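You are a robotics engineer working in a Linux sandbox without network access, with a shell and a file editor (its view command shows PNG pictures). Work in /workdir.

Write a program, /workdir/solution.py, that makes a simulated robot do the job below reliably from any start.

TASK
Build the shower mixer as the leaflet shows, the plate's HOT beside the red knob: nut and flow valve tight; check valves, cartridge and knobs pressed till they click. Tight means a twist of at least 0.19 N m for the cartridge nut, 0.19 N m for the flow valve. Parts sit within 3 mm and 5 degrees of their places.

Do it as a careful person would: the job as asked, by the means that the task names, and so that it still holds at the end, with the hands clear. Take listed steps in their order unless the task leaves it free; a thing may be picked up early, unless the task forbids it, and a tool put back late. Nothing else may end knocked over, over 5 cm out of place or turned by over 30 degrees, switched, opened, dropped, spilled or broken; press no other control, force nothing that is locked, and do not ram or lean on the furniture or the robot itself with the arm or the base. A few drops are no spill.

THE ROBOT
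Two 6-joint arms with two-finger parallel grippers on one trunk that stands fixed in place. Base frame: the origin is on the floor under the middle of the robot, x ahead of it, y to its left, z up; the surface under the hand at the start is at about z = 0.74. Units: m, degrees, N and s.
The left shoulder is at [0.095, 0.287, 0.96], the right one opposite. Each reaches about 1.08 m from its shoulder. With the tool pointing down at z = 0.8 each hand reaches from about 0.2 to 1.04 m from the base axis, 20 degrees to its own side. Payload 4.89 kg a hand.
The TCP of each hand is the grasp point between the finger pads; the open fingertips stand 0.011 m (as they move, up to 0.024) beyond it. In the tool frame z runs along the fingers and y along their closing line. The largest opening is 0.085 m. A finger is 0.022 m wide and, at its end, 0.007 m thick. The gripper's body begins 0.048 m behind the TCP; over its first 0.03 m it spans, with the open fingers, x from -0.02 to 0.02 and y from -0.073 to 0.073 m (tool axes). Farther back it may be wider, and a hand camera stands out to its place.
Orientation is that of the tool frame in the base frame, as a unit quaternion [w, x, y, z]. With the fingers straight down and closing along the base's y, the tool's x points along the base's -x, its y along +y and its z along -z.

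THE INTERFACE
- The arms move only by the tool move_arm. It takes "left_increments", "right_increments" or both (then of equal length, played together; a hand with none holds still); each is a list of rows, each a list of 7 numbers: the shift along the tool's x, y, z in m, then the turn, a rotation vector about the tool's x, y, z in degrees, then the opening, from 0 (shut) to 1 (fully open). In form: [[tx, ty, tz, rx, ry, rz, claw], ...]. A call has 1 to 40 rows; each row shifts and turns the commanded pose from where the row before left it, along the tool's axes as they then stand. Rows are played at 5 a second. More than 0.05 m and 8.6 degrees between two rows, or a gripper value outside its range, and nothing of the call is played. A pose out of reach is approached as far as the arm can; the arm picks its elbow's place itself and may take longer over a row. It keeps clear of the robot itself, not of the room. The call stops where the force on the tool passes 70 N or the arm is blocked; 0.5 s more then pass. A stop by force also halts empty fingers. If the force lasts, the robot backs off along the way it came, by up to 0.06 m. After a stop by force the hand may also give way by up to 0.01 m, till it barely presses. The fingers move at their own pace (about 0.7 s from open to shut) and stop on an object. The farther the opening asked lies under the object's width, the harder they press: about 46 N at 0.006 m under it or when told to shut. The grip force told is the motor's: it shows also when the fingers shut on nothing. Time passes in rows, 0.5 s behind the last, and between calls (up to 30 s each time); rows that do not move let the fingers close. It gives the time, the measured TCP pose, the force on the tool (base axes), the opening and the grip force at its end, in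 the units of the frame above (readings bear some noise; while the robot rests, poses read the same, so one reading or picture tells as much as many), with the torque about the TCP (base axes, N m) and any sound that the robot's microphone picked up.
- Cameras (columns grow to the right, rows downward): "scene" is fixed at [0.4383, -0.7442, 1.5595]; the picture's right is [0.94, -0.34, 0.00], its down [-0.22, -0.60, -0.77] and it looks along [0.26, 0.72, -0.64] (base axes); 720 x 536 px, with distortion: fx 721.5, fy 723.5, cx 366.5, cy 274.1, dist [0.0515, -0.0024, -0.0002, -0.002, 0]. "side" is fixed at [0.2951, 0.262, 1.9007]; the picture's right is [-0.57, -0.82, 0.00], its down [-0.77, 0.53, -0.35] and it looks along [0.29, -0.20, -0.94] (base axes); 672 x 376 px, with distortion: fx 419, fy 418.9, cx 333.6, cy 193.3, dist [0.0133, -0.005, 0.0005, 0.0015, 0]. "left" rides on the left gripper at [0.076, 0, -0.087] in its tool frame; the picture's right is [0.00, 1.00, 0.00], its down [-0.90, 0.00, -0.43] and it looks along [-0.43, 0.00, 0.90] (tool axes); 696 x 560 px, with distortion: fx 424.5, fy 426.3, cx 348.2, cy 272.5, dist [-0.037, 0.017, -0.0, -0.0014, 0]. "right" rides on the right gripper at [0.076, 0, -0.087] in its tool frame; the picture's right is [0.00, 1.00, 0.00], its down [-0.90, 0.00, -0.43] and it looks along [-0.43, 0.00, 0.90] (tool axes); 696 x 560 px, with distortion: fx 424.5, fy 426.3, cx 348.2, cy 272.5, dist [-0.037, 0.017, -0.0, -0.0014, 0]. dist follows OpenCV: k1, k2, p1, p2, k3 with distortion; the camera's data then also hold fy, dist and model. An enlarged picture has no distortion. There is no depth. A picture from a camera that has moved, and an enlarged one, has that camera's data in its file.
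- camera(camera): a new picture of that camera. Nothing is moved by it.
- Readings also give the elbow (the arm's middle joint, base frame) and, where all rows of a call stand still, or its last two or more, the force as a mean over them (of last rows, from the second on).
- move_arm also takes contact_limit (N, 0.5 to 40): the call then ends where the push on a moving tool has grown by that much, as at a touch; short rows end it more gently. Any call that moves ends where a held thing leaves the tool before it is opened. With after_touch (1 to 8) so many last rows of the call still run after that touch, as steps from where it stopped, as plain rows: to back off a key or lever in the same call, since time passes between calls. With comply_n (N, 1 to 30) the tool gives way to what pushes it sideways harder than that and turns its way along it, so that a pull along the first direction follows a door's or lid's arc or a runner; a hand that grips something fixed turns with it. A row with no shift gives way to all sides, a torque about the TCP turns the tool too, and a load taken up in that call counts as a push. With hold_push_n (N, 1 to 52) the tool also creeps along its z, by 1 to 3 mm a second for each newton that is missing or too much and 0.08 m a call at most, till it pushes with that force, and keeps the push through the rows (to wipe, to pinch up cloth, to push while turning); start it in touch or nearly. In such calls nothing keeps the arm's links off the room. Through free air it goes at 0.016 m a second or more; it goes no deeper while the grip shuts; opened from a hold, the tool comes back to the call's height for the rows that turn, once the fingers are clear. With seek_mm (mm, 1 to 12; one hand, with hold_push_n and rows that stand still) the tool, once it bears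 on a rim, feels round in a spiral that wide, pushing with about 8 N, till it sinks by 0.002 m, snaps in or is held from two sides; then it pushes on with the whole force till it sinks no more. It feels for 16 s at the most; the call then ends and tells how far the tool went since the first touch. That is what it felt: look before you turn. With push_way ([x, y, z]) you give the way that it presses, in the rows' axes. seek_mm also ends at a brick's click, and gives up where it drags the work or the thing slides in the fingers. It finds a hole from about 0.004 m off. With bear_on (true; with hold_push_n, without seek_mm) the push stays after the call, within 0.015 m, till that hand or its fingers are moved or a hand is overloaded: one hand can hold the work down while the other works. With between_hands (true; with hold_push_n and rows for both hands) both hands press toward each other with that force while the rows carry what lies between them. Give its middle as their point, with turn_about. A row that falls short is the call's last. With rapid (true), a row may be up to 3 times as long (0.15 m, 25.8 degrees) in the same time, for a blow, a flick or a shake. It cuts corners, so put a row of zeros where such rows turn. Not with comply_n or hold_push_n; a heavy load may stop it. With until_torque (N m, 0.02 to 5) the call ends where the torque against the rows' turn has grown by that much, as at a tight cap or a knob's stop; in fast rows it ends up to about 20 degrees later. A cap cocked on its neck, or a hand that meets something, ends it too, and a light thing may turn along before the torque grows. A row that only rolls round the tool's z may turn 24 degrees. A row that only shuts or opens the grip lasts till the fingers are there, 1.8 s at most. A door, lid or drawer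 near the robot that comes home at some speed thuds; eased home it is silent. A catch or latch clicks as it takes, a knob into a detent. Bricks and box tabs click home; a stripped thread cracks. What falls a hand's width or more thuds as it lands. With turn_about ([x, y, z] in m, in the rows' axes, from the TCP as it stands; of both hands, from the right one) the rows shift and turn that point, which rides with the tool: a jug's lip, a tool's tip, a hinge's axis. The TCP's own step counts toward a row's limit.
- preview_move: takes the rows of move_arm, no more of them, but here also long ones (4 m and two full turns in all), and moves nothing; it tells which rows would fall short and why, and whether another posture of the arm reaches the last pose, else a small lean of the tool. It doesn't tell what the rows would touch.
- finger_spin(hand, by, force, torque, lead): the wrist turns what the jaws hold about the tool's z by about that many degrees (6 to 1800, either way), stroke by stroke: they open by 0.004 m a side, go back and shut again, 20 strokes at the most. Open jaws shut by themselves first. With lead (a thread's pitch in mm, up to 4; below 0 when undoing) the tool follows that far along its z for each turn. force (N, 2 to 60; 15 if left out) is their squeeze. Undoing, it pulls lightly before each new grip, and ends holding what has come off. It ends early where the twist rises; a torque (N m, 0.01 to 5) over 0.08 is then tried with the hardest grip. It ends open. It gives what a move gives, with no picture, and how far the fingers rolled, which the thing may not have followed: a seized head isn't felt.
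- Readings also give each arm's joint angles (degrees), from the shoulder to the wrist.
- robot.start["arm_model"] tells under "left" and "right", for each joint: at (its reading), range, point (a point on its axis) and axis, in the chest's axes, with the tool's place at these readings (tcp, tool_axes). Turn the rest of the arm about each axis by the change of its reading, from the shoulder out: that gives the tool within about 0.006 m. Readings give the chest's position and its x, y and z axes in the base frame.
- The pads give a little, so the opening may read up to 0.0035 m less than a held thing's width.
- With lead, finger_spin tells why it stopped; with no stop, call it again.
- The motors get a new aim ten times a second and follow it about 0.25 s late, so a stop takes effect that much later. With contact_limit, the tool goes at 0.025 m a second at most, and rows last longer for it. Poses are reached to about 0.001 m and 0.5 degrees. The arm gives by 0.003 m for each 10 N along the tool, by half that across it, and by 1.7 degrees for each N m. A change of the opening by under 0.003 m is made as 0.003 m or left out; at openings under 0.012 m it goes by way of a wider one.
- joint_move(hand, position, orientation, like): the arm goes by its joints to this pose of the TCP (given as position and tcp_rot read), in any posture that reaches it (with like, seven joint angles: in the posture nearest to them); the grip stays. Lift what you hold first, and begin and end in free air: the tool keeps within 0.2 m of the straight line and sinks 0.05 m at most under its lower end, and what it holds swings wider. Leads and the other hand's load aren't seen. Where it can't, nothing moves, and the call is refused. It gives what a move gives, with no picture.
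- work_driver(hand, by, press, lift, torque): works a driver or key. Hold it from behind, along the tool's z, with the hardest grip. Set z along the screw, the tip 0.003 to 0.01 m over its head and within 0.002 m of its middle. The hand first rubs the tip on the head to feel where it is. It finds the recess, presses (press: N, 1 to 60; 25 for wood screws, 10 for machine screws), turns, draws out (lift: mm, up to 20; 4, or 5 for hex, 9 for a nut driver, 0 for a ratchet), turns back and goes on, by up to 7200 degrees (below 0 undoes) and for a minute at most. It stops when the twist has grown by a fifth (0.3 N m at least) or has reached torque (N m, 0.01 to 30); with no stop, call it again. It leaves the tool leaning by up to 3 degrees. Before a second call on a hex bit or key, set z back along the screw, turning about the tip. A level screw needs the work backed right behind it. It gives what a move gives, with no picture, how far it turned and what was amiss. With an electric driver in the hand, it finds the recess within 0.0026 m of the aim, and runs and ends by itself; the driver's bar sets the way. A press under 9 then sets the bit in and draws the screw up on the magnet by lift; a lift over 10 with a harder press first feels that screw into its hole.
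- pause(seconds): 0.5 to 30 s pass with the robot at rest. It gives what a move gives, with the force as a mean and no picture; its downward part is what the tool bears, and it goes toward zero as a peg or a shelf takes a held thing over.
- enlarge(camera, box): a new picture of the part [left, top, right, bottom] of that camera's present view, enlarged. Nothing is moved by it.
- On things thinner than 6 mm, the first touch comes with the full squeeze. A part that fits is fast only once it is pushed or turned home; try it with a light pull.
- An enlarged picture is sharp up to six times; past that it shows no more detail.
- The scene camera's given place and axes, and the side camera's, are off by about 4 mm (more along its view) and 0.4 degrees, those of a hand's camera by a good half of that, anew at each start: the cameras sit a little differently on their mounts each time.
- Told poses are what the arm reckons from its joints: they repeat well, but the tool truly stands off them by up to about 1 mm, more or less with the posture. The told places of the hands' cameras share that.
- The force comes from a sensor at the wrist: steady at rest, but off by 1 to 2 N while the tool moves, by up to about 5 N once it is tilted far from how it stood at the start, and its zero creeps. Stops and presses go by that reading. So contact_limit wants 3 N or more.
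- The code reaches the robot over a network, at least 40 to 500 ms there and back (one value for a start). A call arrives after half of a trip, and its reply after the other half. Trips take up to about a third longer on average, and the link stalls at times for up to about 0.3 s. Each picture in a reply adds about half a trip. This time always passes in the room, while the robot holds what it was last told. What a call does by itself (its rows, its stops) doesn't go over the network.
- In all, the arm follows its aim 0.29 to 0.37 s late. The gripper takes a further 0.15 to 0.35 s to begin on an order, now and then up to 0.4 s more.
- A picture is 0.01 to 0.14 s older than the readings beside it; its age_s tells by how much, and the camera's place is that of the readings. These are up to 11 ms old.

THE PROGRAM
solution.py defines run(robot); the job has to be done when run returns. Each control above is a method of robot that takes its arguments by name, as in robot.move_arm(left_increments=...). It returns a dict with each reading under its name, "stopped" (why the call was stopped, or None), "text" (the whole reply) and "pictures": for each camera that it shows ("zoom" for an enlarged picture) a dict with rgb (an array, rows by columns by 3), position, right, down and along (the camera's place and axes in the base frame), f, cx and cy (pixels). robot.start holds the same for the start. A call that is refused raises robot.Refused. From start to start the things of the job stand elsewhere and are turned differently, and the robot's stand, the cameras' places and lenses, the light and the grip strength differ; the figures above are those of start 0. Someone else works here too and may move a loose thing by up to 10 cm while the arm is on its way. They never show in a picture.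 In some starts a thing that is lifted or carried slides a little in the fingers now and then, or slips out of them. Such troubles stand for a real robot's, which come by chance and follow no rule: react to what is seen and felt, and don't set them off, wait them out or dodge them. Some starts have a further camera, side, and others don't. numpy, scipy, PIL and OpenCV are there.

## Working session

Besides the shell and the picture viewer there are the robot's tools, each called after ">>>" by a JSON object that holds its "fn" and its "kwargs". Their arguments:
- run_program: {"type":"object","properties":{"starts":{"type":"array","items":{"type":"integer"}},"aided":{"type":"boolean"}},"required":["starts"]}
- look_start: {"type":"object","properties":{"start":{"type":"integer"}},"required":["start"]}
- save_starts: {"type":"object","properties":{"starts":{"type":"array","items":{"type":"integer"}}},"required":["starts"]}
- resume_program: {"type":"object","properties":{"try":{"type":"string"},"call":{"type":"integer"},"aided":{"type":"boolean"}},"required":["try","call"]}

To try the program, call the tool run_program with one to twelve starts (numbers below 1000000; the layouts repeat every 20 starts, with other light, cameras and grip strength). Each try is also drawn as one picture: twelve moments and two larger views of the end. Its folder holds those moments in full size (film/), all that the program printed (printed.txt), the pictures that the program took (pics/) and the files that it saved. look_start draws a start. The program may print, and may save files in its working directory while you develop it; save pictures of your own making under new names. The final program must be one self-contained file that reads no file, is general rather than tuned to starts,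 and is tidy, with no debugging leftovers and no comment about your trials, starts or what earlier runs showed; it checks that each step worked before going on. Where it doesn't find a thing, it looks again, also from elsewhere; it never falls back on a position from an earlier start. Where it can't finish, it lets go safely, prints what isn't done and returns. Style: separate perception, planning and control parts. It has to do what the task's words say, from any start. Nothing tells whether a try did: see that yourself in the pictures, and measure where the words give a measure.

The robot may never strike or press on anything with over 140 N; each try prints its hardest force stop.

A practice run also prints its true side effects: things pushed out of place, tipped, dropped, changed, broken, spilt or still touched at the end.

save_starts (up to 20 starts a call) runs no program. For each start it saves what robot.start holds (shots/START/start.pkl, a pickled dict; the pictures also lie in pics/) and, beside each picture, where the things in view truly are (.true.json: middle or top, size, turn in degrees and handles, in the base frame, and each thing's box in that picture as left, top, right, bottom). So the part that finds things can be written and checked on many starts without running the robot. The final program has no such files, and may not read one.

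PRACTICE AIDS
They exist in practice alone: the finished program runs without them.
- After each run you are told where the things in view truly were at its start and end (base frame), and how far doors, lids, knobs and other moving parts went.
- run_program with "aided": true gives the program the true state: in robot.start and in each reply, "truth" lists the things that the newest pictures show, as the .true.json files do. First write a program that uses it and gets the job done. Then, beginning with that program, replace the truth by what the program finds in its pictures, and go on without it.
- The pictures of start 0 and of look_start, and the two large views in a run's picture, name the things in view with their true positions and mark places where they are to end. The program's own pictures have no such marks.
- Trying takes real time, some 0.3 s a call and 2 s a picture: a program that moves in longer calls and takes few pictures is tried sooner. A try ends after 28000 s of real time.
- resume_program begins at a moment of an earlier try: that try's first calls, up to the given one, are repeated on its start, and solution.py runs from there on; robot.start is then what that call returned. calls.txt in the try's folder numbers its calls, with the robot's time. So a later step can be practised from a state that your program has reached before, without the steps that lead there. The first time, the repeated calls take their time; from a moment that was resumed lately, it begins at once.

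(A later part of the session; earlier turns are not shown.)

```bash
cd /workdir && ls -la . src exp && wc -l src/* && cat src/a_geometry.py src/b_shapes.py
```

```text
.:
total 88
drwxr-xr-x 11 agent agent  4096 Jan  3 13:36 .
drwxr-xr-x 22 root  root   4096 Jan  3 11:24 ..
drwxr-xr-x  2 agent agent  4096 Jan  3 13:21 __pycache__
drwxr-xr-x  2 agent agent  4096 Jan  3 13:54 exp
-rwxr-xr-x  1 agent agent   147 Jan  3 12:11 mk.sh
drwxr-xr-x  2 agent agent  4096 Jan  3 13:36 old
drwxr-xr-x  2 agent agent  4096 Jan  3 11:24 pics
drwxr-xr-x 32 agent agent  4096 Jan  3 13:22 runs
drwxr-xr-x 22 agent agent  4096 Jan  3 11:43 shots
-rwxr-xr-x  1 agent agent   290 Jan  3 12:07 show.sh
-rw-r--r--  1 agent agent 32097 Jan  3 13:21 solution.py
drwxr-xr-x  2 agent agent  4096 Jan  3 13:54 src
drwxr-xr-x  3 agent agent  4096 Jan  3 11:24 start0
drwxr-xr-x  2 agent agent  4096 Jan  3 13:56 tmp
-rw-r--r--  1 agent agent   637 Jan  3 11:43 tools_montage.py

exp:
total 156
drwxr-xr-x  2 agent agent 4096 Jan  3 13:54 .
drwxr-xr-x 11 agent agent 4096 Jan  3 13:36 ..
-rw-r--r--  1 agent agent 2138 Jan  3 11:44 base0.py
-rw-r--r--  1 agent agent 4551 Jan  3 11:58 base1.py
-rw-r--r--  1 agent agent 5007 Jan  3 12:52 base2.py
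-rw-r--r--  1 agent agent 1537 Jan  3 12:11 base3.py
-rw-r--r--  1 agent agent  898 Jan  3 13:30 c1.py
-rw-r--r--  1 agent agent 2030 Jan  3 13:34 col.py
-rw-r--r--  1 agent agent 1128 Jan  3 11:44 e1.py
-rw-r--r--  1 agent agent 3862 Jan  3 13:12 e10.py
-rw-r--r--  1 agent agent 1325 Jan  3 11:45 e2.py
-rw-r--r--  1 agent agent 2097 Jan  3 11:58 e3.py
-rw-r--r--  1 agent agent  769 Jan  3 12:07 e4.py
-rw-r--r--  1 agent agent 1171 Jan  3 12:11 e5.py
-rw-r--r--  1 agent agent  887 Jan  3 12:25 e6.py
-rw-r--r--  1 agent agent 1755 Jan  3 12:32 e7.py
-rw-r--r--  1 agent agent 1169 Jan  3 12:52 e8.py
-rw-r--r--  1 agent agent 2388 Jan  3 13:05 e9.py
-rw-r--r--  1 agent agent 1139 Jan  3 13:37 f1.py
-rw-r--r--  1 agent agent 2351 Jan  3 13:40 f2.py
-rw-r--r--  1 agent agent 5466 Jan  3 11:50 fit0.py
-rw-r--r--  1 agent agent  860 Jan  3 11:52 lib.py
-rw-r--r--  1 agent agent 1976 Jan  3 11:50 m_body.py
-rw-r--r--  1 agent agent 1272 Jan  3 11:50 m_body2.py
-rw-r--r--  1 agent agent 6253 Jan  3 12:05 m_parts.py
-rw-r--r--  1 agent agent 1544 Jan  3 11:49 meas.py
-rw-r--r--  1 agent agent 1764 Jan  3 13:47 p1.py
-rw-r--r--  1 agent agent  999 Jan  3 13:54 p2.py
-rwxr-xr-x  1 agent agent  188 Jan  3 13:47 par.sh
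-rw-r--r--  1 agent agent  331 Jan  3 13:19 s1.py
-rw-r--r--  1 agent agent 2138 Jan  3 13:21 s2.py
-rw-r--r--  1 agent agent 1163 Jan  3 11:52 t1.py
-rw-r--r--  1 agent agent  389 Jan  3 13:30 truth.py
-rw-r--r--  1 agent agent  469 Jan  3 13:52 v1.py
-rw-r--r--  1 agent agent 1286 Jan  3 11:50 xbody.pkl

src:
total 112
drwxr-xr-x  2 agent agent  4096 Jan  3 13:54 .
drwxr-xr-x 11 agent agent  4096 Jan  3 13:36 ..
-rw-r--r--  1 agent agent  3281 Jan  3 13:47 a_geometry.py
-rw-r--r--  1 agent agent 16693 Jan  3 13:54 b_shapes.py
-rw-r--r--  1 agent agent 10171 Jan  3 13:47 c_vision.py
-rw-r--r--  1 agent agent  9884 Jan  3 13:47 d_finding.py
-rw-r--r--  1 agent agent  8376 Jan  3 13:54 e_scene.py
-rw-r--r--  1 agent agent 18697 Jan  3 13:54 f_planning.py
-rw-r--r--  1 agent agent  5697 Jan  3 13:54 g_control.py
-rw-r--r--  1 agent agent 15225 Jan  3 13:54 h_job.py
  123 src/a_geometry.py
  342 src/b_shapes.py
  200 src/c_vision.py
  187 src/d_finding.py
  169 src/e_scene.py
  335 src/f_planning.py
  127 src/g_control.py
  347 src/h_job.py
 1830 total
import functools
import itertools
from dataclasses import dataclass

import cv2
import numpy as np
from scipy import ndimage, optimize
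from scipy.spatial import ConvexHull
from scipy.spatial.transform import Rotation

# ======================================================================================
# Geometry
# ======================================================================================

MM = 1e-3
TABLE = 0.74
EX, EY, EZ = np.eye(3)
TOOL_DOWN = np.diag([-1.0, 1.0, -1.0])


def unit(v):
    v = np.asarray(v, float)
    return v / np.maximum(np.linalg.norm(v, axis=-1, keepdims=True), 1e-12)


def turn(axis, degrees):
    return Rotation.from_rotvec(np.multiply.outer(np.radians(degrees), unit(axis))).as_matrix()


def rotvec(R):
    return Rotation.from_matrix(R).as_rotvec()


def heading(degrees):
    return np.array([np.cos(np.radians(degrees)), np.sin(np.radians(degrees)), 0.0])


def bearing(v):
    return np.degrees(np.arctan2(v[..., 1], v[..., 0]))


def wrapped(degrees):
    return (degrees + 180) % 360 - 180


def angle_between(a, b):
    return np.degrees(np.arccos(np.clip(unit(a) @ unit(b), -1.0, 1.0)))


def shortest_turn(a, b):
    """The smallest rotation that takes direction a to direction b."""
    axis = np.cross(unit(a), unit(b))
    if np.linalg.norm(axis) < 1e-9:
        axis = np.cross(a, EX if abs(unit(a)[0]) < 0.9 else EY)
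    return turn(axis, angle_between(a, b))


class Pose:
    """A rigid placement: rotation R and position p."""

    def __init__(self, p=(0.0, 0.0, 0.0), R=np.eye(3)):
        self.p = np.array(p, float)
        self.R = np.array(R, float)

    def __matmul__(self, other):
        return Pose(self.R @ other.p + self.p, self.R @ other.R)

    def inverse(self):
        return Pose(-self.R.T @ self.p, self.R.T)

    def apply(self, points):
        return np.asarray(points) @ self.R.T + self.p

    def local(self, points):
        return (np.asarray(points) - self.p) @ self.R

    def shifted(self, by):
        return Pose(self.p + by, self.R)

    def raised(self, by):
        return self.shifted(by * EZ)

    def gap(self, other):
        """Distance (m) and angle (degrees) to another pose."""
        return np.linalg.norm(self.p - other.p), np.degrees(np.linalg.norm(rotvec(self.R.T @ other.R)))

    def turned(self, R, about):
        return Pose(R @ (self.p - about) + about, R @ self.R)

    def twisted(self, twist, about):
        """Shifted by twist[:3] and turned by the rotation vector twist[3:] about a point."""
        return self.turned(Rotation.from_rotvec(twist[3:]).as_matrix(), about).shifted(twist[:3])

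    @property
    def axis(self):
        return self.R[:, 2]

    @property
    def yaw(self):
        return bearing(self.R[:, 1]) - 90

    @property
    def tilt(self):
        return angle_between(self.axis, EZ)


def stacked(poses):
    return np.array([pose.p for pose in poses]), np.array([pose.R for pose in poses])


def carried(points, positions, rotations):
    """The points of a moving frame at each of its poses."""
    return points @ rotations.transpose(0, 2, 1) + positions[:, None]


def ramp(value, start, end):
    return np.clip((value - start) / (end - start), 0, 1)


def orthonormal(M):
    u, _, vt = np.linalg.svd(M)
    return u @ vt


# ======================================================================================
# Shapes of the things (sizes in mm; z along a part's axis, from its foot)
# ======================================================================================

WOOD, BRASS, RED, BLUE, PALE, DARK, STEEL, UNPAINTED = range(8)


def between(start, end, spacing, most=10000):
    """Evenly spread points on a line."""
    start, end = np.array(start, float), np.array(end, float)
    count = int(np.clip(np.linalg.norm(end - start) / spacing + 0.5, 1, most))
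    return start + ((np.arange(count) + 0.5) / count)[:, None] * (end - start)


def circle(x, y, radius, height, spacing):
    """Evenly spread points on a level circle, and its tangents there."""
    a = np.linspace(0, 2 * np.pi, int(2 * np.pi * radius / spacing) + 1, endpoint=False)
    return np.c_[x + radius * np.cos(a), y + radius * np.sin(a), 0 * a + height], np.c_[-np.sin(a), np.cos(a), 0 * a]


def box_surface(low, high, spacing):
    """Evenly spread points on the faces of an axis-aligned box."""
    steps = [np.linspace(a, b, int(np.ceil((b - a) / spacing)) + 1) for a, b in zip(low, high)]
    points = np.stack(np.meshgrid(*steps), -1).reshape(-1, 3)
    return points[(np.isclose(points, low) | np.isclose(points, high)).any(1)]


def box_hides(points, eye, low, high):
    """Whether the sight lines from the points to the eye pass through an axis-aligned box."""
    way = eye - points
    way = np.where(np.abs(way) < 1e-9, 1e-9, way)
    a, b = (low - points) / way, (high - points) / way
    enter, leave = np.minimum(a, b).max(-1), np.maximum(a, b).min(-1)
    return (enter < leave) & (leave > 0) & (enter < 1)


def block(low, high):
    return lambda points: ((points >= low) & (points <= high)).all(1)


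def band(inner, outer, low, high, x=0.0, y=0.0):
    def covers(points):
        radius = np.hypot(points[:, 0] - x, points[:, 1] - y)
        return (radius >= inner) & (radius <= outer) & (points[:, 2] >= low) & (points[:, 2] <= high)
    return covers


class Shape:
    """Turned sections and boxes, with their colours and the circles, cylinder walls and lines that show as edges."""

    EDGE_SPACING = 1.1
    SIGHT_STEPS = np.r_[np.arange(0.6, 8, 0.6), np.arange(8, 90, 2.0)]

    def __init__(self, middle, colour, sections=(), boxes=(), paint=(), circles=(), walls=(), lines=(), grain=1.0):
        self.middle, self.colour, self.walls, self.grain = np.array([0, 0, middle]) * MM, colour, walls, grain * MM
        self.boxes = np.array(boxes, float).reshape(-1, 2, 3)
        self.sections = []
        surface = [box_surface(low, high, grain) for low, high in self.boxes]
        for x, y, outline in sections:
            table = np.zeros((1200, 400), np.uint8)
            cv2.fillPoly(table, [np.round(np.array(outline) * 10 + [0, 10]).astype(np.int32)], 1)
            self.sections.append((x, y, cv2.erode(table, np.ones((5, 5), np.uint8)) > 0))
            for start, end in zip(outline, outline[1:] + outline[:1]):
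                surface += [circle(x, y, r, h, grain)[0] for r, h in [start, *between(start, end, grain)]]
        surface = np.vstack(surface)
        self.surface, self.colours = surface * MM, np.full(len(surface), colour)
        for patch_colour, covers in paint:
            self.colours[covers(surface)] = patch_colour
        self.hull = self.surface[ConvexHull(surface).vertices]
        self.radius = np.linalg.norm(self.hull - self.middle, axis=1).max()
        edges = [circle(*c, self.EDGE_SPACING) for c in circles] + [self._line(*ends) for ends in lines]
        self.fixed_edges = [tuple(map(np.vstack, zip(*edges)))]

    def _line(self, start, end):
        points = between(start, end, 0.7 * self.EDGE_SPACING, 40)
        return points, np.tile(unit(np.subtract(end, start)), (len(points), 1))

    def edges(self, eye):
        """Points and tangents of the edges seen from the eye, in the shape's frame (m)."""
        edges = list(self.fixed_edges)
        for x, y, radius, low, high in self.walls:
            way = eye[:2] / MM - [x, y]
            if np.linalg.norm(way) > 1.5 * radius:
                aside = np.degrees(np.arccos(radius / np.linalg.norm(way)))
                for side in (aside, -aside):
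                    foot = np.array([x, y, 0]) + radius * heading(bearing(way) + side)
                    edges.append(self._line(foot + low * EZ, foot + high * EZ))
        points, tangents = map(np.vstack, zip(*edges))
        seen = ~self.hides(points * MM, eye)
        return points[seen] * MM, tangents[seen]

    def hides(self, points, eye):
        """Whether the shape stands between the points and the eye, all in its own frame (m)."""
        sight = points[:, None] / MM + unit(eye - points)[:, None] * self.SIGHT_STEPS[:, None]
        hidden = np.zeros(len(points), bool)
        for x, y, table in self.sections:
            radius = np.minimum(np.hypot(sight[..., 0] - x, sight[..., 1] - y) * 10 + 0.5, table.shape[1] - 1)
            height = np.clip(sight[..., 2] * 10 + 10.5, 0, table.shape[0] - 1)
            hidden |= table[height.astype(int), radius.astype(int)].any(1)
        for low, high in self.boxes:
            hidden |= box_hides(points / MM, eye / MM, low + 0.25, high - 0.25)
        return hidden


class Group:
    """Shapes at fixed poses in one frame, whose edges are fitted as one."""

    def __init__(self, members):
        self.members = members
        self.middle = members[0][1].apply(members[0][0].middle)

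    def edges(self, eye):
        edges = []
        for shape, pose in self.members:
            points, tangents = shape.edges(pose.local(eye))
            points, tangents = pose.apply(points), tangents @ pose.R.T
            for other, other_pose in self.members:
                if other_pose is not pose:
                    seen = ~other.hides(other_pose.local(points), other_pose.local(eye))
                    points, tangents = points[seen], tangents[seen]
            edges.append((points, tangents))
        return tuple(map(np.vstack, zip(*edges)))


SOCKET_X, BORE_Y = 17.0, 48.0


def body_shape():
    """The mixer's body on its board: x from the blue socket to the red, y toward the cartridge's bore."""
    sections, circles, walls, paint = [], [], [], [(UNPAINTED, block((-60, -110, 0), (60, 110, 19)))]
    for side, colour in ((-1, BLUE), (1, RED)):
        x, y = side * SOCKET_X, side * BORE_Y
        sections += [(x, 0, [(7.3, 40), (7.3, 48.8), (8.5, 50), (10.75, 50), (10.75, 40)]),
                     (0, y, [(13.4, 40), (13.4, 68.5), (14.7, 70), (17.4, 70), (17.4, 47.5), (21.2, 47.5),
                             (22.6, 46.2), (22.6, 40)])]
        circles += [(x, 0, 10.75, 50), (x, 0, 8.5, 50), (x, 0, 10.75, 44.9), (0, y, 13.4, 68.5),
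                    (0, y, 22.6, 46.2), (0, y, 22.6, 40), (side * 49, 95, 4, 18.3), (side * 49, -95, 4, 18.3)]
        walls += [(x, 0, 10.75, 45, 50), (0, y, 22.6, 40, 46)]
        paint += [(colour, band(0, 11, 45, 51, x=x)), (DARK, band(0, 14, 39, 62, y=y)),
                  (colour, block((side * 51 - 5, -11, 20), (side * 51 + 5, 11, 41)))]
    boxes = [((-57, -103.5, 0), (57, 103.5, 18)), ((-30, -78, 18), (30, 78, 40)), ((-55, -10, 18), (55, 10, 40)),
             ((-10, -95, 18), (10, 0, 40))]
    return Shape(45, BRASS, sections, boxes, paint, circles, walls, grain=1.5)


def plate_shape():
    """The cover plate, in the body's axes: its labels lie at -x, COLD and HOT at +y."""
    sections, circles, lines, paint = [], [], [], []
    for side in (-1, 1):
        y = side * BORE_Y
        sections.append((0, y, [(26.05, 3), (26.05, 14), (28.3, 14), (29.4, 13), (29.4, 3)]))
        circles += [(0, y, 26.1, 13.7), (0, y, 28.3, 14), (0, y, 29.4, 13), (0, y, 29.4, 3)]
        lines += [((side * 55, -94, 3), (side * 55, 94, 3)), ((-54, side * 94.7, 3), (54, side * 94.7, 3))]
        lines += [((x, side * 10, 3), (x, side * 86, 3)) for x in (-48, -35)]
        lines += [((-48, side * end, 3), (-35, side * end, 3)) for end in (10, 86)]
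        paint.append((UNPAINTED, band(0, 30, 0, 13.5, y=y)))
    paint += [(colour, block((-48, low, 2), (-35, high, 4))) for colour, low, high in
              ((DARK, -86, -10), (RED, 10, 48), (BLUE, 48, 86))]
    return Shape(3, PALE, sections, [((-55, -95, 0), (55, 95, 3))], paint, circles, (), lines, grain=1.5)


def leaflet_shape():
    """The leaflet's sheet: x out of its back, y along its foot, z up its slope."""
    corners = [(0, -210, 297), (0, -210, 0), (0, 210, 0), (0, 210, 297)]
    return Shape(0, PALE, boxes=[((0, -210, 0), (1, 210, 297))], lines=list(zip(corners, corners[1:])), grain=4.0)


def turned_shape(colour, outline, circles, walls, paint=(), lines=()):
    return Shape(max(h for _, h in outline) / 2, colour, [(0, 0, outline)], (), paint,
                 [(0, 0, *c) for c in circles], [(0, 0, *w) for w in walls], lines)


def stem(foot):
    return [(r, foot + h) for r, h in ((4.4, 0), (4.4, 5), (4.9, 5), (4.9, 18.8), (3.4, 20), (0, 20))]


def check_valve_shape(colour):
    return turned_shape(
        colour, [(0, 0), (5.7, 0), (6.7, 1), (6.7, 22.2), (5.9, 23), (0, 23)],
        [(5.7, 0), (6.7, 1), (6.7, 4.3), (6.7, 5.7), (6.7, 22.2), (5.9, 23), (4.2, 23.2), (1.5, 23.35)],
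        [(6.7, 1, 4), (6.7, 6, 22)], [(UNPAINTED, band(0, 4.2, 22.9, 24))])


def cartridge_shape():
    rings = (1.2, 3.75, 5.25, 7, 14, 15.75, 17.25, 19, 26, 28.25, 29.75, 33.4)
    return turned_shape(
        PALE, [(0, 0), (12, 0), (13, 1.2), (13, 33.4), (12.4, 34), (9, 34), (9, 51), (8, 52)] + stem(52),
        [(12, 0), (9, 34), (9, 51), (8, 52), (4.4, 52), (3.4, 72)] + [(13.03, h) for h in rings],
        [(13.05, 6, 15), (13.05, 18, 27), (9, 35, 51), (4.4, 52.5, 56.5), (4.95, 58, 70)],
        [(BRASS, band(0, 6, 52.2, 73))])


def flow_valve_shape():
    hexagon = []
    for angle in range(0, 360, 60):
        a, b = heading(angle), heading(angle + 60)
        hexagon += [(r * a + h * EZ, r * b + h * EZ) for r, h in ((20, 24), (20, 34.8), (18.8, 36))]
        hexagon.append((20 * a + 24 * EZ, 20 * a + 34.8 * EZ))
    return turned_shape(
        BRASS, [(0, 0), (11.2, 0), (12.2, 1), (12.2, 11), (12.9, 11), (12.9, 24), (17.3, 24), (17.3, 35), (16.3, 36),
                (9, 36), (9, 45), (8, 46)] + stem(46),
        [(11.2, 0), (12.2, 1), (12.2, 2.95), (12.2, 5.05), (12.4, 11), (9, 36), (9, 45), (8, 46), (4.4, 46), (3.4, 66)],
        [(12.2, 5.5, 11), (12.9, 12, 24), (9, 36, 45), (4.4, 46.5, 50.5), (4.95, 52, 64)], (), hexagon)


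def nut_shape():
    return turned_shape(
        BRASS, [(18, 0), (22, 0), (22.5, 0.5), (22.5, 20.75), (21.3, 22), (9.7, 22), (9.7, 20), (0, 20), (0, 19),
                (18, 19)],
        [(22.3, 0.5), (18, 0), (22.5, 20.75), (21.3, 22), (9.7, 21.7)], [(22.45, 2, 19)],
        [(DARK, band(0, 9.6, 18, 20.1))])


def sleeve_shape():
    return turned_shape(
        STEEL, [(23.2, 0), (28, 0), (28, 33.5), (25.65, 34), (25.65, 57), (24.7, 58), (23.2, 58)],
        [(28, 0.2), (28, 33.55), (25.65, 34.1), (25.65, 57), (24.7, 58), (23.2, 57.7), (23.2, 0.2)],
        [(28, 2, 33), (25.65, 35, 57)], [(UNPAINTED, band(25, 29, 1, 57)), (PALE, band(23.5, 25, 57.9, 59))])


def knob_shape(colour):
    return turned_shape(
        colour, [(0, 0), (22, 0), (22, 7.6), (21.4, 7.6), (21.4, 32.1), (19.85, 33.65), (0, 33.65)],
        [(22, 0), (22, 7.6), (21.4, 32.1), (19.85, 33.65), (16.1, 34), (14.5, 34)], [(22, 0, 7.6), (22, 10, 30)],
        [(PALE if colour == DARK else UNPAINTED, band(14.7, 16.0, 33, 35))])


BODY, LEAFLET = body_shape(), leaflet_shape()
LEAFLET_LEAN = 27.0
LEAFLET_STAND = Shape(0, PALE, boxes=[((0, -210, 0), (200, 210, 2))], lines=[((0, -210, 0), (0, 210, 0))], grain=4.0)


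# ======================================================================================
# The hand (tool frame)
# ======================================================================================

WIDEST = 0.085
CAMERA_AT, CAMERA_LEAN = np.array([0.076, 0.0, -0.087]), 25.5
WRIST_AT = np.array([0.0, 0.0, -0.242])
PAD_HALF_WIDTH, PAD_LENGTH, PALM_AT = 0.011, 0.0375, -0.048
PALM_BOXES = np.array([((-20, -70, -100), (20, 70, -48)), ((-38, -38, -200), (38, 38, -82)),
                       ((-55, -17, -123), (-30, 17, -86)), ((30, -19, -119), (98, 19, -84))]) * MM


def fingertip(width):
    """How far the fingertips stand beyond the TCP at an opening."""
    return np.interp(width / MM, [0, 14, 30, 45, 56, 70, 85], [24.3, 24.6, 23.6, 21.9, 19.9, 16.3, 11.2]) * MM


def finger_boxes(width):
    """Boxes around the pads, the fingers and their knuckles."""
    half, tip = width / 2 / MM, fingertip(width) / MM
    one = np.array([((-11, half, tip - 37.5), (11, half + 7.5, tip)),
                    ((-11, half, tip - 37.5), (11, half + 13, tip - 6)),
                    ((-14, half + 2, tip - 45), (14, half + 22, tip - 28)),
                    ((-20, half + 2, tip - 80), (20, half + 32, tip - 40))]) * MM
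    return np.vstack([one, np.sort(one * [1, -1, 1], 1)])


@functools.lru_cache(None)
def hand_points(width, spacing):
    fingers = [box_surface(low, high, spacing) for low, high in finger_boxes(width)]
    return np.vstack(fingers + [box_surface(low - 3 * MM, high + 3 * MM, 0.012) for low, high in PALM_BOXES])


def tool_axes(yaw, tilt=0.0):
    """The tool pointing down, tilted toward its heading, with the camera behind it."""
    return turn(EZ, yaw) @ turn(EY, -tilt) @ TOOL_DOWN


def looking_at(target, distance, yaw, pitch):
    """The tool's pose from which its camera looks at the target, pitched from straight down toward the heading."""
    axes = tool_axes(yaw, pitch - CAMERA_LEAN)
    return Pose(target - distance * tool_axes(yaw, pitch)[:, 2] - axes @ CAMERA_AT, axes)


# ======================================================================================
# The parts, in the leaflet's order
# ======================================================================================


@dataclass(frozen=True)
class Grip:
    """A stretch along a part's axis where the fingers can hold it (mm).

    tips is the fingertips' height on the upright part when it is fitted by this grip; spins are the
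    turns of the hand about the axis that suit it.
    """
    width: float
    low: float
    high: float
    tips: float = None
    y: float = 0.0
    spins: tuple = tuple(range(0, 360, 15))


@dataclass(eq=False)
class Part:
    """A part, its seat on the body (mm) and what is known of it.

    clear is the height of its foot above which it is free of its seat; within engaged of the seat it has found
    its way in. rests are the tilts at which it can lie on the table, the usual one first. symmetry is the turn
    after which it looks the same, 0 if it is round. lead is its thread's pitch.
    """
    name: str
    shape: Shape
    seat: tuple
    clear: float
    engaged: float
    grips: tuple
    rests: tuple
    clicks: bool = False
    lead: float = 0.0
    symmetry: float = 0.0
    pose: Pose = None
    last_seen: np.ndarray = None
    ruled_out: tuple = ()
    fitted: bool = False

    def place(self, pose):
        self.pose, self.last_seen = pose, pose.apply(self.shape.middle)


def parts_in_order():
    valve, knob = (Grip(13.4, 1, 22, tips=12),), (Grip(44, 1, 32, tips=10),)
    sleeve, sleeve_grips = sleeve_shape(), (Grip(51.3, 35, 57, tips=38), Grip(56, 1, 33))
    hexagon = Grip(40, 24, 35, tips=26, spins=tuple(range(30, 360, 60)))
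    collars = tuple(Grip(58.8, 4, 13, tips=4.5, y=y) for y in (BORE_Y, -BORE_Y))
    return [
        Part("blue check valve", check_valve_shape(BLUE), (-SOCKET_X, 0, 40), 50, 5, valve, (90, 0, 180), clicks=True),
        Part("red check valve", check_valve_shape(RED), (SOCKET_X, 0, 40), 50, 5, valve, (90, 0, 180), clicks=True),
        Part("cartridge", cartridge_shape(), (0, BORE_Y, 40), 70, 24, (Grip(18, 35, 51, tips=36), Grip(26, 2, 33)),
             (90, 0), clicks=True),
        Part("cartridge nut", nut_shape(), (0, BORE_Y, 56), 112, 7, (Grip(45, 1, 20, tips=4),), (0, 90, 180), lead=1.6),
        Part("flow valve", flow_valve_shape(), (0, -BORE_Y, 46), 70, 8, (hexagon, Grip(18, 37, 45), Grip(25.8, 2, 23)),
             (80, 0), lead=1.5, symmetry=60),
        Part("cartridge's sleeve", sleeve, (0, BORE_Y, 40), 112, 3, sleeve_grips, (0, 90, 180)),
        Part("flow valve's sleeve", sleeve, (0, -BORE_Y, 40), 112, 3, sleeve_grips, (0, 90, 180)),
        Part("cover plate", plate_shape(), (0, 0, 74), 112, 3, collars, (0,), symmetry=360),
        Part("red knob", knob_shape(RED), (0, BORE_Y, 96), 112, 7, knob, (0, 90, 180), clicks=True),
        Part("black knob", knob_shape(DARK), (0, -BORE_Y, 96), 112, 7, knob, (0, 90, 180), clicks=True)]
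```

```bash
cd /workdir && cat src/c_vision.py src/d_finding.py
```

```text
# ======================================================================================
# Perception: pictures and the fitting of shapes to their edges
# ======================================================================================


class Camera:
    """What is learnt about a hand's camera: its mounting error, its arm's offset and the tint it gives the table."""

    def __init__(self):
        self.correction, self.offset, self.table_tint = Pose(), np.zeros(3), np.zeros(3)


class View:
    """One picture with its camera; occluders are the boxes, each with its frame, that the hand fills."""

    def __init__(self, picture, camera, occluders=()):
        self.rgb = np.asarray(picture["rgb"])
        axes = np.array([picture["right"], picture["down"], picture["along"]], float).T
        self.told = Pose(picture["position"], orthonormal(axes))
        self.camera, self.occluders = camera, occluders
        self.focal = np.array([picture["f"], picture.get("fy", picture["f"])], float)
        self.centre = np.array([picture["cx"], picture["cy"]], float)
        self.dist = np.array(picture.get("dist", np.zeros(5)), float)
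        self.size = np.array(self.rgb.shape[1::-1])
        self.smooth = cv2.GaussianBlur(self.rgb.astype(np.float32), (0, 0), 0.8)

    @property
    def pose(self):
        return self.told.shifted(self.camera.offset) @ self.camera.correction

    def project(self, points, pose=None):
        q = (pose or self.pose).local(points)
        x, y = np.moveaxis(q[..., :2] / np.maximum(q[..., 2:], 1e-3), -1, 0)
        k1, k2, p1, p2, k3 = self.dist
        r2 = np.minimum(x * x + y * y, 2.0)
        k = 1 + r2 * (k1 + r2 * (k2 + r2 * k3))
        bent = [x * k + 2 * p1 * x * y + p2 * (r2 + 2 * x * x),
                y * k + p1 * (r2 + 2 * y * y) + 2 * p2 * x * y]
        return np.stack(bent, -1) * self.focal + self.centre

    def rays(self, pixels):
        plain = (np.asarray(pixels, float).reshape(-1, 1, 2) - self.centre) / self.focal
        xy = cv2.undistortPoints(plain, np.eye(3), self.dist)[:, 0] if len(plain) else np.zeros((0, 2))
        return np.c_[xy, np.ones(len(xy))] @ self.pose.R.T

    def on_level(self, pixels, z):
        """Where the rays through the pixels meet the level plane at height z."""
        rays = self.rays(pixels)
        return self.pose.p + rays * (z - self.pose.p[2]) / np.minimum(rays[:, 2:], -1e-3)

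    def pixels_per_metre(self, point):
        return self.focal[0] / max(self.pose.local(point)[2], 0.02)

    def sees(self, points, margin=3):
        uv = self.project(points)
        seen = ((uv >= margin) & (uv < self.size - margin)).all(-1)
        for pose, low, high in self.occluders:
            seen &= ~box_hides(pose.local(points), pose.local(self.pose.p), low, high)
        return seen


class EdgeSamples:
    """Points on the edges of a posed shape that a view should show, and how they move with the pose."""

    def __init__(self, view, shape, pose, freedoms, others=()):
        points, tangents = shape.edges(pose.local(view.pose.p))
        points, tangents = pose.apply(points), tangents @ pose.R.T
        seen = view.sees(points)
        for other, other_pose in others:
            seen &= ~other.hides(other_pose.local(points), other_pose.local(view.pose.p))
        points, tangents = points[seen], tangents[seen]
        self.count = len(points)
        self.uv = view.project(points)
        self.along = unit(view.project(points + 1e-4 * tangents) - self.uv)
        self.across = np.c_[self.along[:, 1], -self.along[:, 0]]
        arms = points - pose.apply(shape.middle)
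        moved = [view.project(points + 0.01 * (f[:3] + np.cross(f[3:], arms))) for f in freedoms]
        self.flow = (np.stack(moved, -1) - self.uv[..., None]) / 0.01
        self.jacobian = np.einsum("nd,ndk->nk", self.across, self.flow)


def edge_maps(view, scale, low, high, directions=12):
    """For a shrunk crop of the picture, how clearly each pixel is an edge across each direction."""
    crop = view.rgb[low[1]:high[1], low[0]:high[0]].astype(np.float32)
    size = np.maximum(np.round((high - low) * scale).astype(int), 4)
    small = cv2.GaussianBlur(cv2.resize(crop, tuple(size), interpolation=cv2.INTER_AREA), (0, 0), 0.6)
    gx = cv2.Scharr(small, cv2.CV_32F, 1, 0, scale=1 / 32)
    gy = cv2.Scharr(small, cv2.CV_32F, 0, 1, scale=1 / 32)
    xx, xy, yy = ((a * b).sum(-1)[..., None] for a, b in ((gx, gx), (gx, gy), (gy, gy)))
    angles = np.arange(directions, dtype=np.float32) * np.float32(np.pi / directions)
    c, s = np.cos(angles), np.sin(angles)
    slope = np.sqrt(np.maximum(xx * c * c + 2 * xy * c * s + yy * s * s, 0))
    clear = np.maximum(slope - np.roll(slope, directions // 2, -1), 0) / (slope + 12)
    return cv2.GaussianBlur(clear, (0, 0), 0.6), size / (high - low)


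def search_edges(view, samples, spread, offset, random):
    """Cross-entropy search for the pose step that lays most samples on edges, within about spread px."""
    pick = random.permutation(samples.count)[:350]
    uv, flow, across = samples.uv[pick], samples.flow[pick], samples.across[pick]
    low = np.clip(uv.min(0) - 3 * spread, 0, view.size - 8).astype(int)
    high = np.clip(uv.max(0) + 3 * spread, low + 8, view.size).astype(int)
    maps, scale = edge_maps(view, min(1.0, 2.5 / spread), low, high)
    bins = np.round(np.arctan2(across[:, 1], across[:, 0]) / np.pi * maps.shape[2]).astype(int) % maps.shape[2]
    free = flow.shape[2]
    cov = np.linalg.inv(samples.jacobian.T @ samples.jacobian / samples.count / spread ** 2 + np.eye(free))
    mean = np.zeros(free)
    for tries in (250 * free, 300, 300, 300):
        steps = random.multivariate_normal(mean, cov, tries)
        steps[0] = mean
        at = ((uv + np.tensordot(steps, flow, (1, 2)) - low + 0.5) * scale).astype(int)
        columns, rows = np.clip(at[..., 0], 0, maps.shape[1] - 1), np.clip(at[..., 1], 0, maps.shape[0] - 1)
        score = maps[rows, columns, bins].mean(1) - 0.003 * ((offset + steps) ** 2).sum(1)
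        best = steps[np.argsort(-score)[:16]]
        mean = best[0]
        cov = 0.8 * (best - mean).T @ (best - mean) / len(best) + 0.08 * cov
    return mean


def nearest_edges(view, samples, spread):
    """Distance (px) from each sample to the clearest edge near it, and that edge's clearness."""
    reach = np.ceil(2.5 * spread) + 2
    s = np.arange(-reach, reach + 0.1, 0.5)
    colours = 0
    for aside in (-1.5, 0.0, 1.5):
        at = samples.uv[:, None] + samples.across[:, None] * s[:, None] + aside * samples.along[:, None]
        colours += cv2.remap(view.smooth, at.astype(np.float32), None, cv2.INTER_CUBIC,
                             borderMode=cv2.BORDER_REPLICATE) / 3
    slope = np.linalg.norm(colours[:, 2:] - colours[:, :-2], axis=-1)
    before, at, after, s = slope[:, :-2], slope[:, 1:-1], slope[:, 2:], s[2:-2]
    clear = np.where((at >= before) & (at > after), at ** 2 / (at ** 2 + 50), 0)
    row, k = np.arange(len(at)), (clear * np.exp(-0.5 * (s / spread) ** 2)).argmax(1)
    bend = np.minimum(before[row, k] - 2 * at[row, k] + after[row, k], -1e-6)
    return s[k] + np.clip(0.25 * (before[row, k] - after[row, k]) / bend, -0.5, 0.5), clear[row, k]


def fit_shape(view, shape, pose, freedoms, others=()):
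    """Move a shape along its freedoms (twists of the size of their uncertainty) onto the picture's edges.

    Returns the pose and the share of the shape's edges that the picture confirms.
    """
    freedoms = np.array(freedoms, float)
    random = np.random.default_rng(0)
    offset = np.zeros(len(freedoms))
    samples = EdgeSamples(view, shape, pose, freedoms, others)
    if samples.count < 25:
        return pose, 0.0
    fine = max(1.0, 0.12 * MM * view.pixels_per_metre(pose.apply(shape.middle)))
    spread = np.sqrt((samples.jacobian ** 2).sum(1).mean())
    coarse = spread / 2.0 ** np.arange(8)
    stages = [(True, s) for s in coarse[coarse > 1.3 * fine]] + [(False, k * fine) for k in (2, 1.4, 1, 1)]
    for searching, spread in stages:
        if searching:
            step = search_edges(view, samples, spread, offset, random)
        else:
            gaps, clear = nearest_edges(view, samples, spread)
            step = np.zeros(len(freedoms))
            for _ in range(5):
                weight = clear / (1 + ((gaps - samples.jacobian @ step) / (0.8 * spread)) ** 2) ** 2
                weighted = samples.jacobian.T * weight
                prior = 2 * fine ** 2
                step = np.linalg.solve(weighted @ samples.jacobian + prior * np.eye(len(step)),
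                                       weighted @ gaps - prior * offset)
        offset += step
        pose = pose.twisted(step @ freedoms, pose.apply(shape.middle))
        samples = EdgeSamples(view, shape, pose, freedoms, others)
        if samples.count < 25:
            return pose, 0.0
    gaps, clear = nearest_edges(view, samples, fine)
    return pose, float(np.mean(clear * np.exp(-0.5 * (gaps / fine) ** 2)))


def shifts(size, *directions):
    return [np.r_[size * unit(d), 0, 0, 0] for d in directions]


def turns(degrees, *axes):
    return [np.r_[0, 0, 0, np.radians(degrees) * unit(a)] for a in axes]



def calibrate(camera, views, fits):
    """Finds the camera's mounting error from the body's poses as fitted in several views; gives the body's pose."""
    marks = np.array([(0, BORE_Y, 70), (0, -BORE_Y, 70), (SOCKET_X, 0, 50), (-SOCKET_X, 0, 50)]
                     + list(itertools.product((-49, 49), (-95, 95), [18]))) * MM
    seen = [view.project(fit.apply(marks)) for view, fit in zip(views, fits)]

    def unpack(x):
        return Pose().twisted(x[:6], np.zeros(3)), Pose(x[6:9], turn(EZ, x[9]))

    def misses(x):
        correction, body = unpack(x)
        gaps = [(view.project(body.apply(marks), view.told @ correction) - pixels) / view.pixels_per_metre(body.p)
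                for view, pixels in zip(views, seen)]
        return np.concatenate([np.ravel(gaps) / MM, x[:3] / 0.01, x[3:6] / 0.02])

    solution = optimize.least_squares(misses, np.r_[np.zeros(6), fits[0].p, fits[0].yaw], x_scale="jac")
    camera.correction, body = unpack(solution.x)
    return body

# ======================================================================================
# Perception: finding things by their colours and outlines
# ======================================================================================


def tints(rgb):
    """Redness, blueness and brightness, on a logarithmic scale."""
    red, green, blue = np.moveaxis(np.log(rgb + 6), -1, 0)
    return np.stack([red - green, blue - green, green], -1)


def colour_maps(rgb, table_tint):
    """How well each pixel matches each colour, judged against the table top's tint in that camera."""
    redness, blueness, light = np.moveaxis(tints(rgb) - table_tint, -1, 0)
    red = ramp(redness + 0.6 * np.minimum(blueness, 0), 0.25, 0.45)
    blue = ramp(blueness - redness, 0.65, 0.95)
    brass = ramp(0.2 * light - blueness, 0.17, 0.33) * (1 - red)
    plain = 1 - np.max([red, blue, brass], 0)
    dark = ramp(light, -0.7, -1.15) * plain
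    pale = ramp(blueness, 0.08, 0.18) * (plain - dark)
    wood = (plain - dark - pale) * ramp(light, -0.75, -0.4)
    return np.stack([wood, brass, red, blue, pale, dark, plain - wood], -1)


def spread_directions(count):
    z = 1 - (2 * np.arange(count) + 1) / count
    a = np.arange(count) * np.pi * (3 - np.sqrt(5))
    return np.c_[np.sqrt(1 - z * z) * np.cos(a), np.sqrt(1 - z * z) * np.sin(a), z]


OUTLOOKS = spread_directions(160)
INSIDE, AROUND, EDGE = slice(0, 70), slice(70, 105), slice(105, 195)


@functools.lru_cache(None)
def outlook(shape, index):
    """What a shape shows from one direction: points inside it, around it and on its edges, colours, tangents."""
    random = np.random.default_rng(index)
    points = shape.surface - shape.middle
    axes = shortest_turn(EZ, OUTLOOKS[index])
    cell = 1.2 * shape.grain
    flat, depth = points @ axes[:, :2], points @ axes[:, 2]
    corner = flat.min(0) - 8 * cell
    cells = tuple(((flat - corner) / cell).astype(int).T)
    front = np.full(np.max(cells, 1) + 9, -1.0, np.float32)
    np.maximum.at(front, cells, depth)
    filled = ndimage.binary_fill_holes(ndimage.binary_closing(front > -1))
    seen = (depth > ndimage.maximum_filter(front, 2)[cells] - 2 * cell) & (shape.colours != UNPAINTED)
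    seen = np.flatnonzero(seen) if seen.any() else np.flatnonzero(shape.colours != UNPAINTED)
    crowd = np.zeros(front.shape)
    np.add.at(crowd, (cells[0][seen], cells[1][seen]), 1)
    weight = np.bincount(shape.colours[seen])[shape.colours[seen]] ** -0.5 / crowd[cells][seen]
    inside = random.choice(seen, INSIDE.stop, p=weight / weight.sum())
    gap, nearest = ndimage.distance_transform_edt(front == -1, return_indices=True)
    ring = np.argwhere(~filled & (gap > 1.5) & (gap < 3.5))
    ring = ring[random.choice(len(ring), AROUND.stop - AROUND.start)]
    around = np.c_[corner + (ring + 0.5) * cell, front[tuple(nearest[:, ring[:, 0], ring[:, 1]])]] @ axes.T
    edges, tangents = shape.edges(shape.middle + 0.4 * OUTLOOKS[index])
    if len(edges) == 0:
        edges, tangents = shape.middle[None], EZ[None]
    chosen = np.linspace(0, len(edges) - 1, EDGE.stop - EDGE.start).astype(int)
    return np.vstack([points[inside], around, edges[chosen] - shape.middle]), shape.colours[inside], tangents[chosen]


class Evidence:
    """A view's colours and edges at about a pixel a millimetre, without what the hand or known things cover."""

    COLOURS, DIRECTIONS = 7, 12

    def __init__(self, view):
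        self.view = view
        scale = min(1.0, 1300 / view.pixels_per_metre(view.on_level(view.size / 2, TABLE)[0]))
        edges, self.scale = edge_maps(view, scale, np.zeros(2, int), view.size, self.DIRECTIONS)
        small = cv2.resize(view.smooth, edges.shape[1::-1], interpolation=cv2.INTER_AREA)
        self.maps = (255 * np.dstack([colour_maps(small, view.camera.table_tint), edges])).astype(np.uint8)
        self.open = np.zeros(self.maps.shape[:2], np.uint8)
        self.open[1:-1, 1:-1] = 1
        for pose, low, high in view.occluders:
            self._cover(self.open, pose.apply(box_surface(low - MM, high + MM, 0.02)))
        self.free = self.open.copy()

    def _cover(self, mask, points):
        points = points[self.view.pose.local(points)[:, 2] > 0.01]
        if len(points) > 2:
            outline = cv2.convexHull(np.clip(self.view.project(points) * self.scale, -9000, 9000).astype(np.int32))
            cv2.fillConvexPoly(mask, outline, 0)
            cv2.polylines(mask, [outline], True, 0, 4)

    def without(self, things):
        """Leaves out what the things, each a shape and its pose, cover."""
        self.free = self.open.copy()
        for shape, pose in things:
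            self._cover(self.free, pose.apply(shape.hull))
        return self

    def cells(self, points):
        at = (self.view.project(points) + 0.5) * self.scale
        return tuple(np.clip(at[..., 1 - k], 0, self.free.shape[k] - 1).astype(int) for k in (0, 1))

    def colour_at(self, points, colour):
        cells = self.cells(points)
        return self.maps[(*cells, colour)] / 255 * self.free[cells]

    def seeds(self, colour, random):
        """Pixels drawn from where the view shows a colour."""
        rows, columns = np.nonzero((self.maps[..., colour] > 150) & (self.free > 0))
        chosen = random.choice(len(rows), 10000) if len(rows) > 10 else np.zeros(0, int)
        return (np.c_[columns[chosen], rows[chosen]] + 0.5) / self.scale - 0.5

    def tally(self, shape, middles, rotations):
        """For many poses of a shape: the support for its inside, surroundings and edges, and their share in sight."""
        camera = self.view.pose
        eyes = np.einsum("nji,nj->ni", rotations, camera.p - middles)
        used, which = np.unique((eyes @ OUTLOOKS.T).argmax(1), return_inverse=True)
        points, colours, tangents = (np.array(a)[which] for a in zip(*(outlook(shape, k) for k in used)))
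        points = carried(points, middles, rotations)
        at, along = camera.local(points[:, EDGE]), tangents @ (camera.R.T @ rotations).transpose(0, 2, 1)
        along = along[..., :2] * at[..., 2:] - at[..., :2] * along[..., 2:]
        across = np.round(np.arctan2(-along[..., 0], along[..., 1]) / np.pi * self.DIRECTIONS).astype(int)
        channels = np.hstack([colours, np.full((len(middles), AROUND.stop - AROUND.start), shape.colour),
                              self.COLOURS + across % self.DIRECTIONS])
        cells = self.cells(points)
        free = self.free[cells]
        values = self.maps[(*cells, channels)] / 255 * free
        return np.array([[a[:, part].mean(1) for part in (INSIDE, AROUND, EDGE)] for a in (values, free)])


def match(evidence, shape, middles, rotations):
    """How well the views together bear out each of many poses of a shape: about 0.8 for a true one."""
    total = np.zeros((2, 3, len(middles)))
    for one in evidence:
        margin = shape.radius * one.view.focal[0] / np.maximum(one.view.pose.local(middles)[:, 2:], 0.05)
        near = (np.abs(one.view.project(middles) - one.view.size / 2) < one.view.size / 2 + margin).all(1)
        if near.any():
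            total[..., near] += one.tally(shape, middles[near], rotations[near])
    inside, around, edge = total[0] / (total[1] + 0.04)
    return (0.5 * inside - 0.4 * around + edge) * np.minimum(total[1].mean(0) / 0.8, 1)


def search(evidence, shape, tilts, allowed, yaws=(-180, 180)):
    """The best distinct poses of a shape that rests on the table at one of the tilts, as (score, pose)."""
    random = np.random.default_rng(0)
    stances = turn(EY, np.array(tilts, float))
    levels = TABLE - ((shape.hull - shape.middle) @ stances[:, 2].T).min(0)

    def scores(xy, yaw, stance):
        middles = np.c_[xy, levels[stance]]
        valid = allowed(middles) & (wrapped(yaw) >= yaws[0]) & (wrapped(yaw) <= yaws[1])
        return np.where(valid, match(evidence, shape, middles, turn(EZ, yaw) @ stances[stance]), -1)

    seeds = np.vstack([one.view.on_level(one.seeds(shape.colour, random), levels.mean()) for one in evidence])
    seeds[:, :2] += random.normal(0, 0.3 * shape.radius, (len(seeds), 2))
    seeds = random.permutation(seeds[allowed(seeds)])
    _, patch, crowd = np.unique(np.round(seeds[:, :2] / shape.radius), axis=0, return_inverse=True, return_counts=True)
    xy = seeds[random.uniform(size=len(seeds)) * crowd[patch.ravel()] < 120 * len(tilts)][:3000 * len(tilts), :2]
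    if len(xy) == 0:
        return []
    stance, yaw = random.integers(len(tilts), size=len(xy)), random.uniform(*yaws, len(xy))
    score = scores(xy, yaw, stance)
    rank, counts = np.zeros(len(xy)), {}
    for k in np.argsort(-score):
        group = (*np.round(xy[k] / (2 * shape.radius)), stance[k], yaw[k] // 120)
        rank[k] = counts[group] = counts.get(group, 0) + 1
    chosen = np.argsort(0.05 * rank - score)[:64]
    for step in np.geomspace(0.25 * shape.radius, 0.5 * MM, 13):
        xy, yaw, stance = (np.repeat(a[chosen], 12, 0) for a in (xy, yaw, stance))
        trial = np.arange(len(xy)) % 12
        change = random.normal(0, step, (len(xy), 3)) * (trial > 1)[:, None]
        xy, yaw = xy + change[:, :2], yaw + np.degrees(1.5 * change[:, 2] / shape.radius) + 180 * (trial == 1)
        score = scores(xy, yaw, stance)
        chosen = np.arange(0, len(xy), 12) + score.reshape(-1, 12).argmax(1)
        chosen = chosen[np.argsort(-score[chosen])][:max(20, int(0.88 * len(chosen)))]
    found = []
    for k in chosen:
        pose = Pose([*xy[k], levels[stance[k]]], turn(EZ, yaw[k]) @ stances[stance[k]]) @ Pose(-shape.middle)
        if not any(alike(shape, pose, other) for _, other in found):
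            found.append((score[k], pose))
    return found


def middle_gap(shape, a, b):
    return np.linalg.norm(a.apply(shape.middle) - b.apply(shape.middle))


def alike(shape, a, b):
    return middle_gap(shape, a, b) < 0.4 * shape.radius and angle_between(a.axis, b.axis) < 25
```

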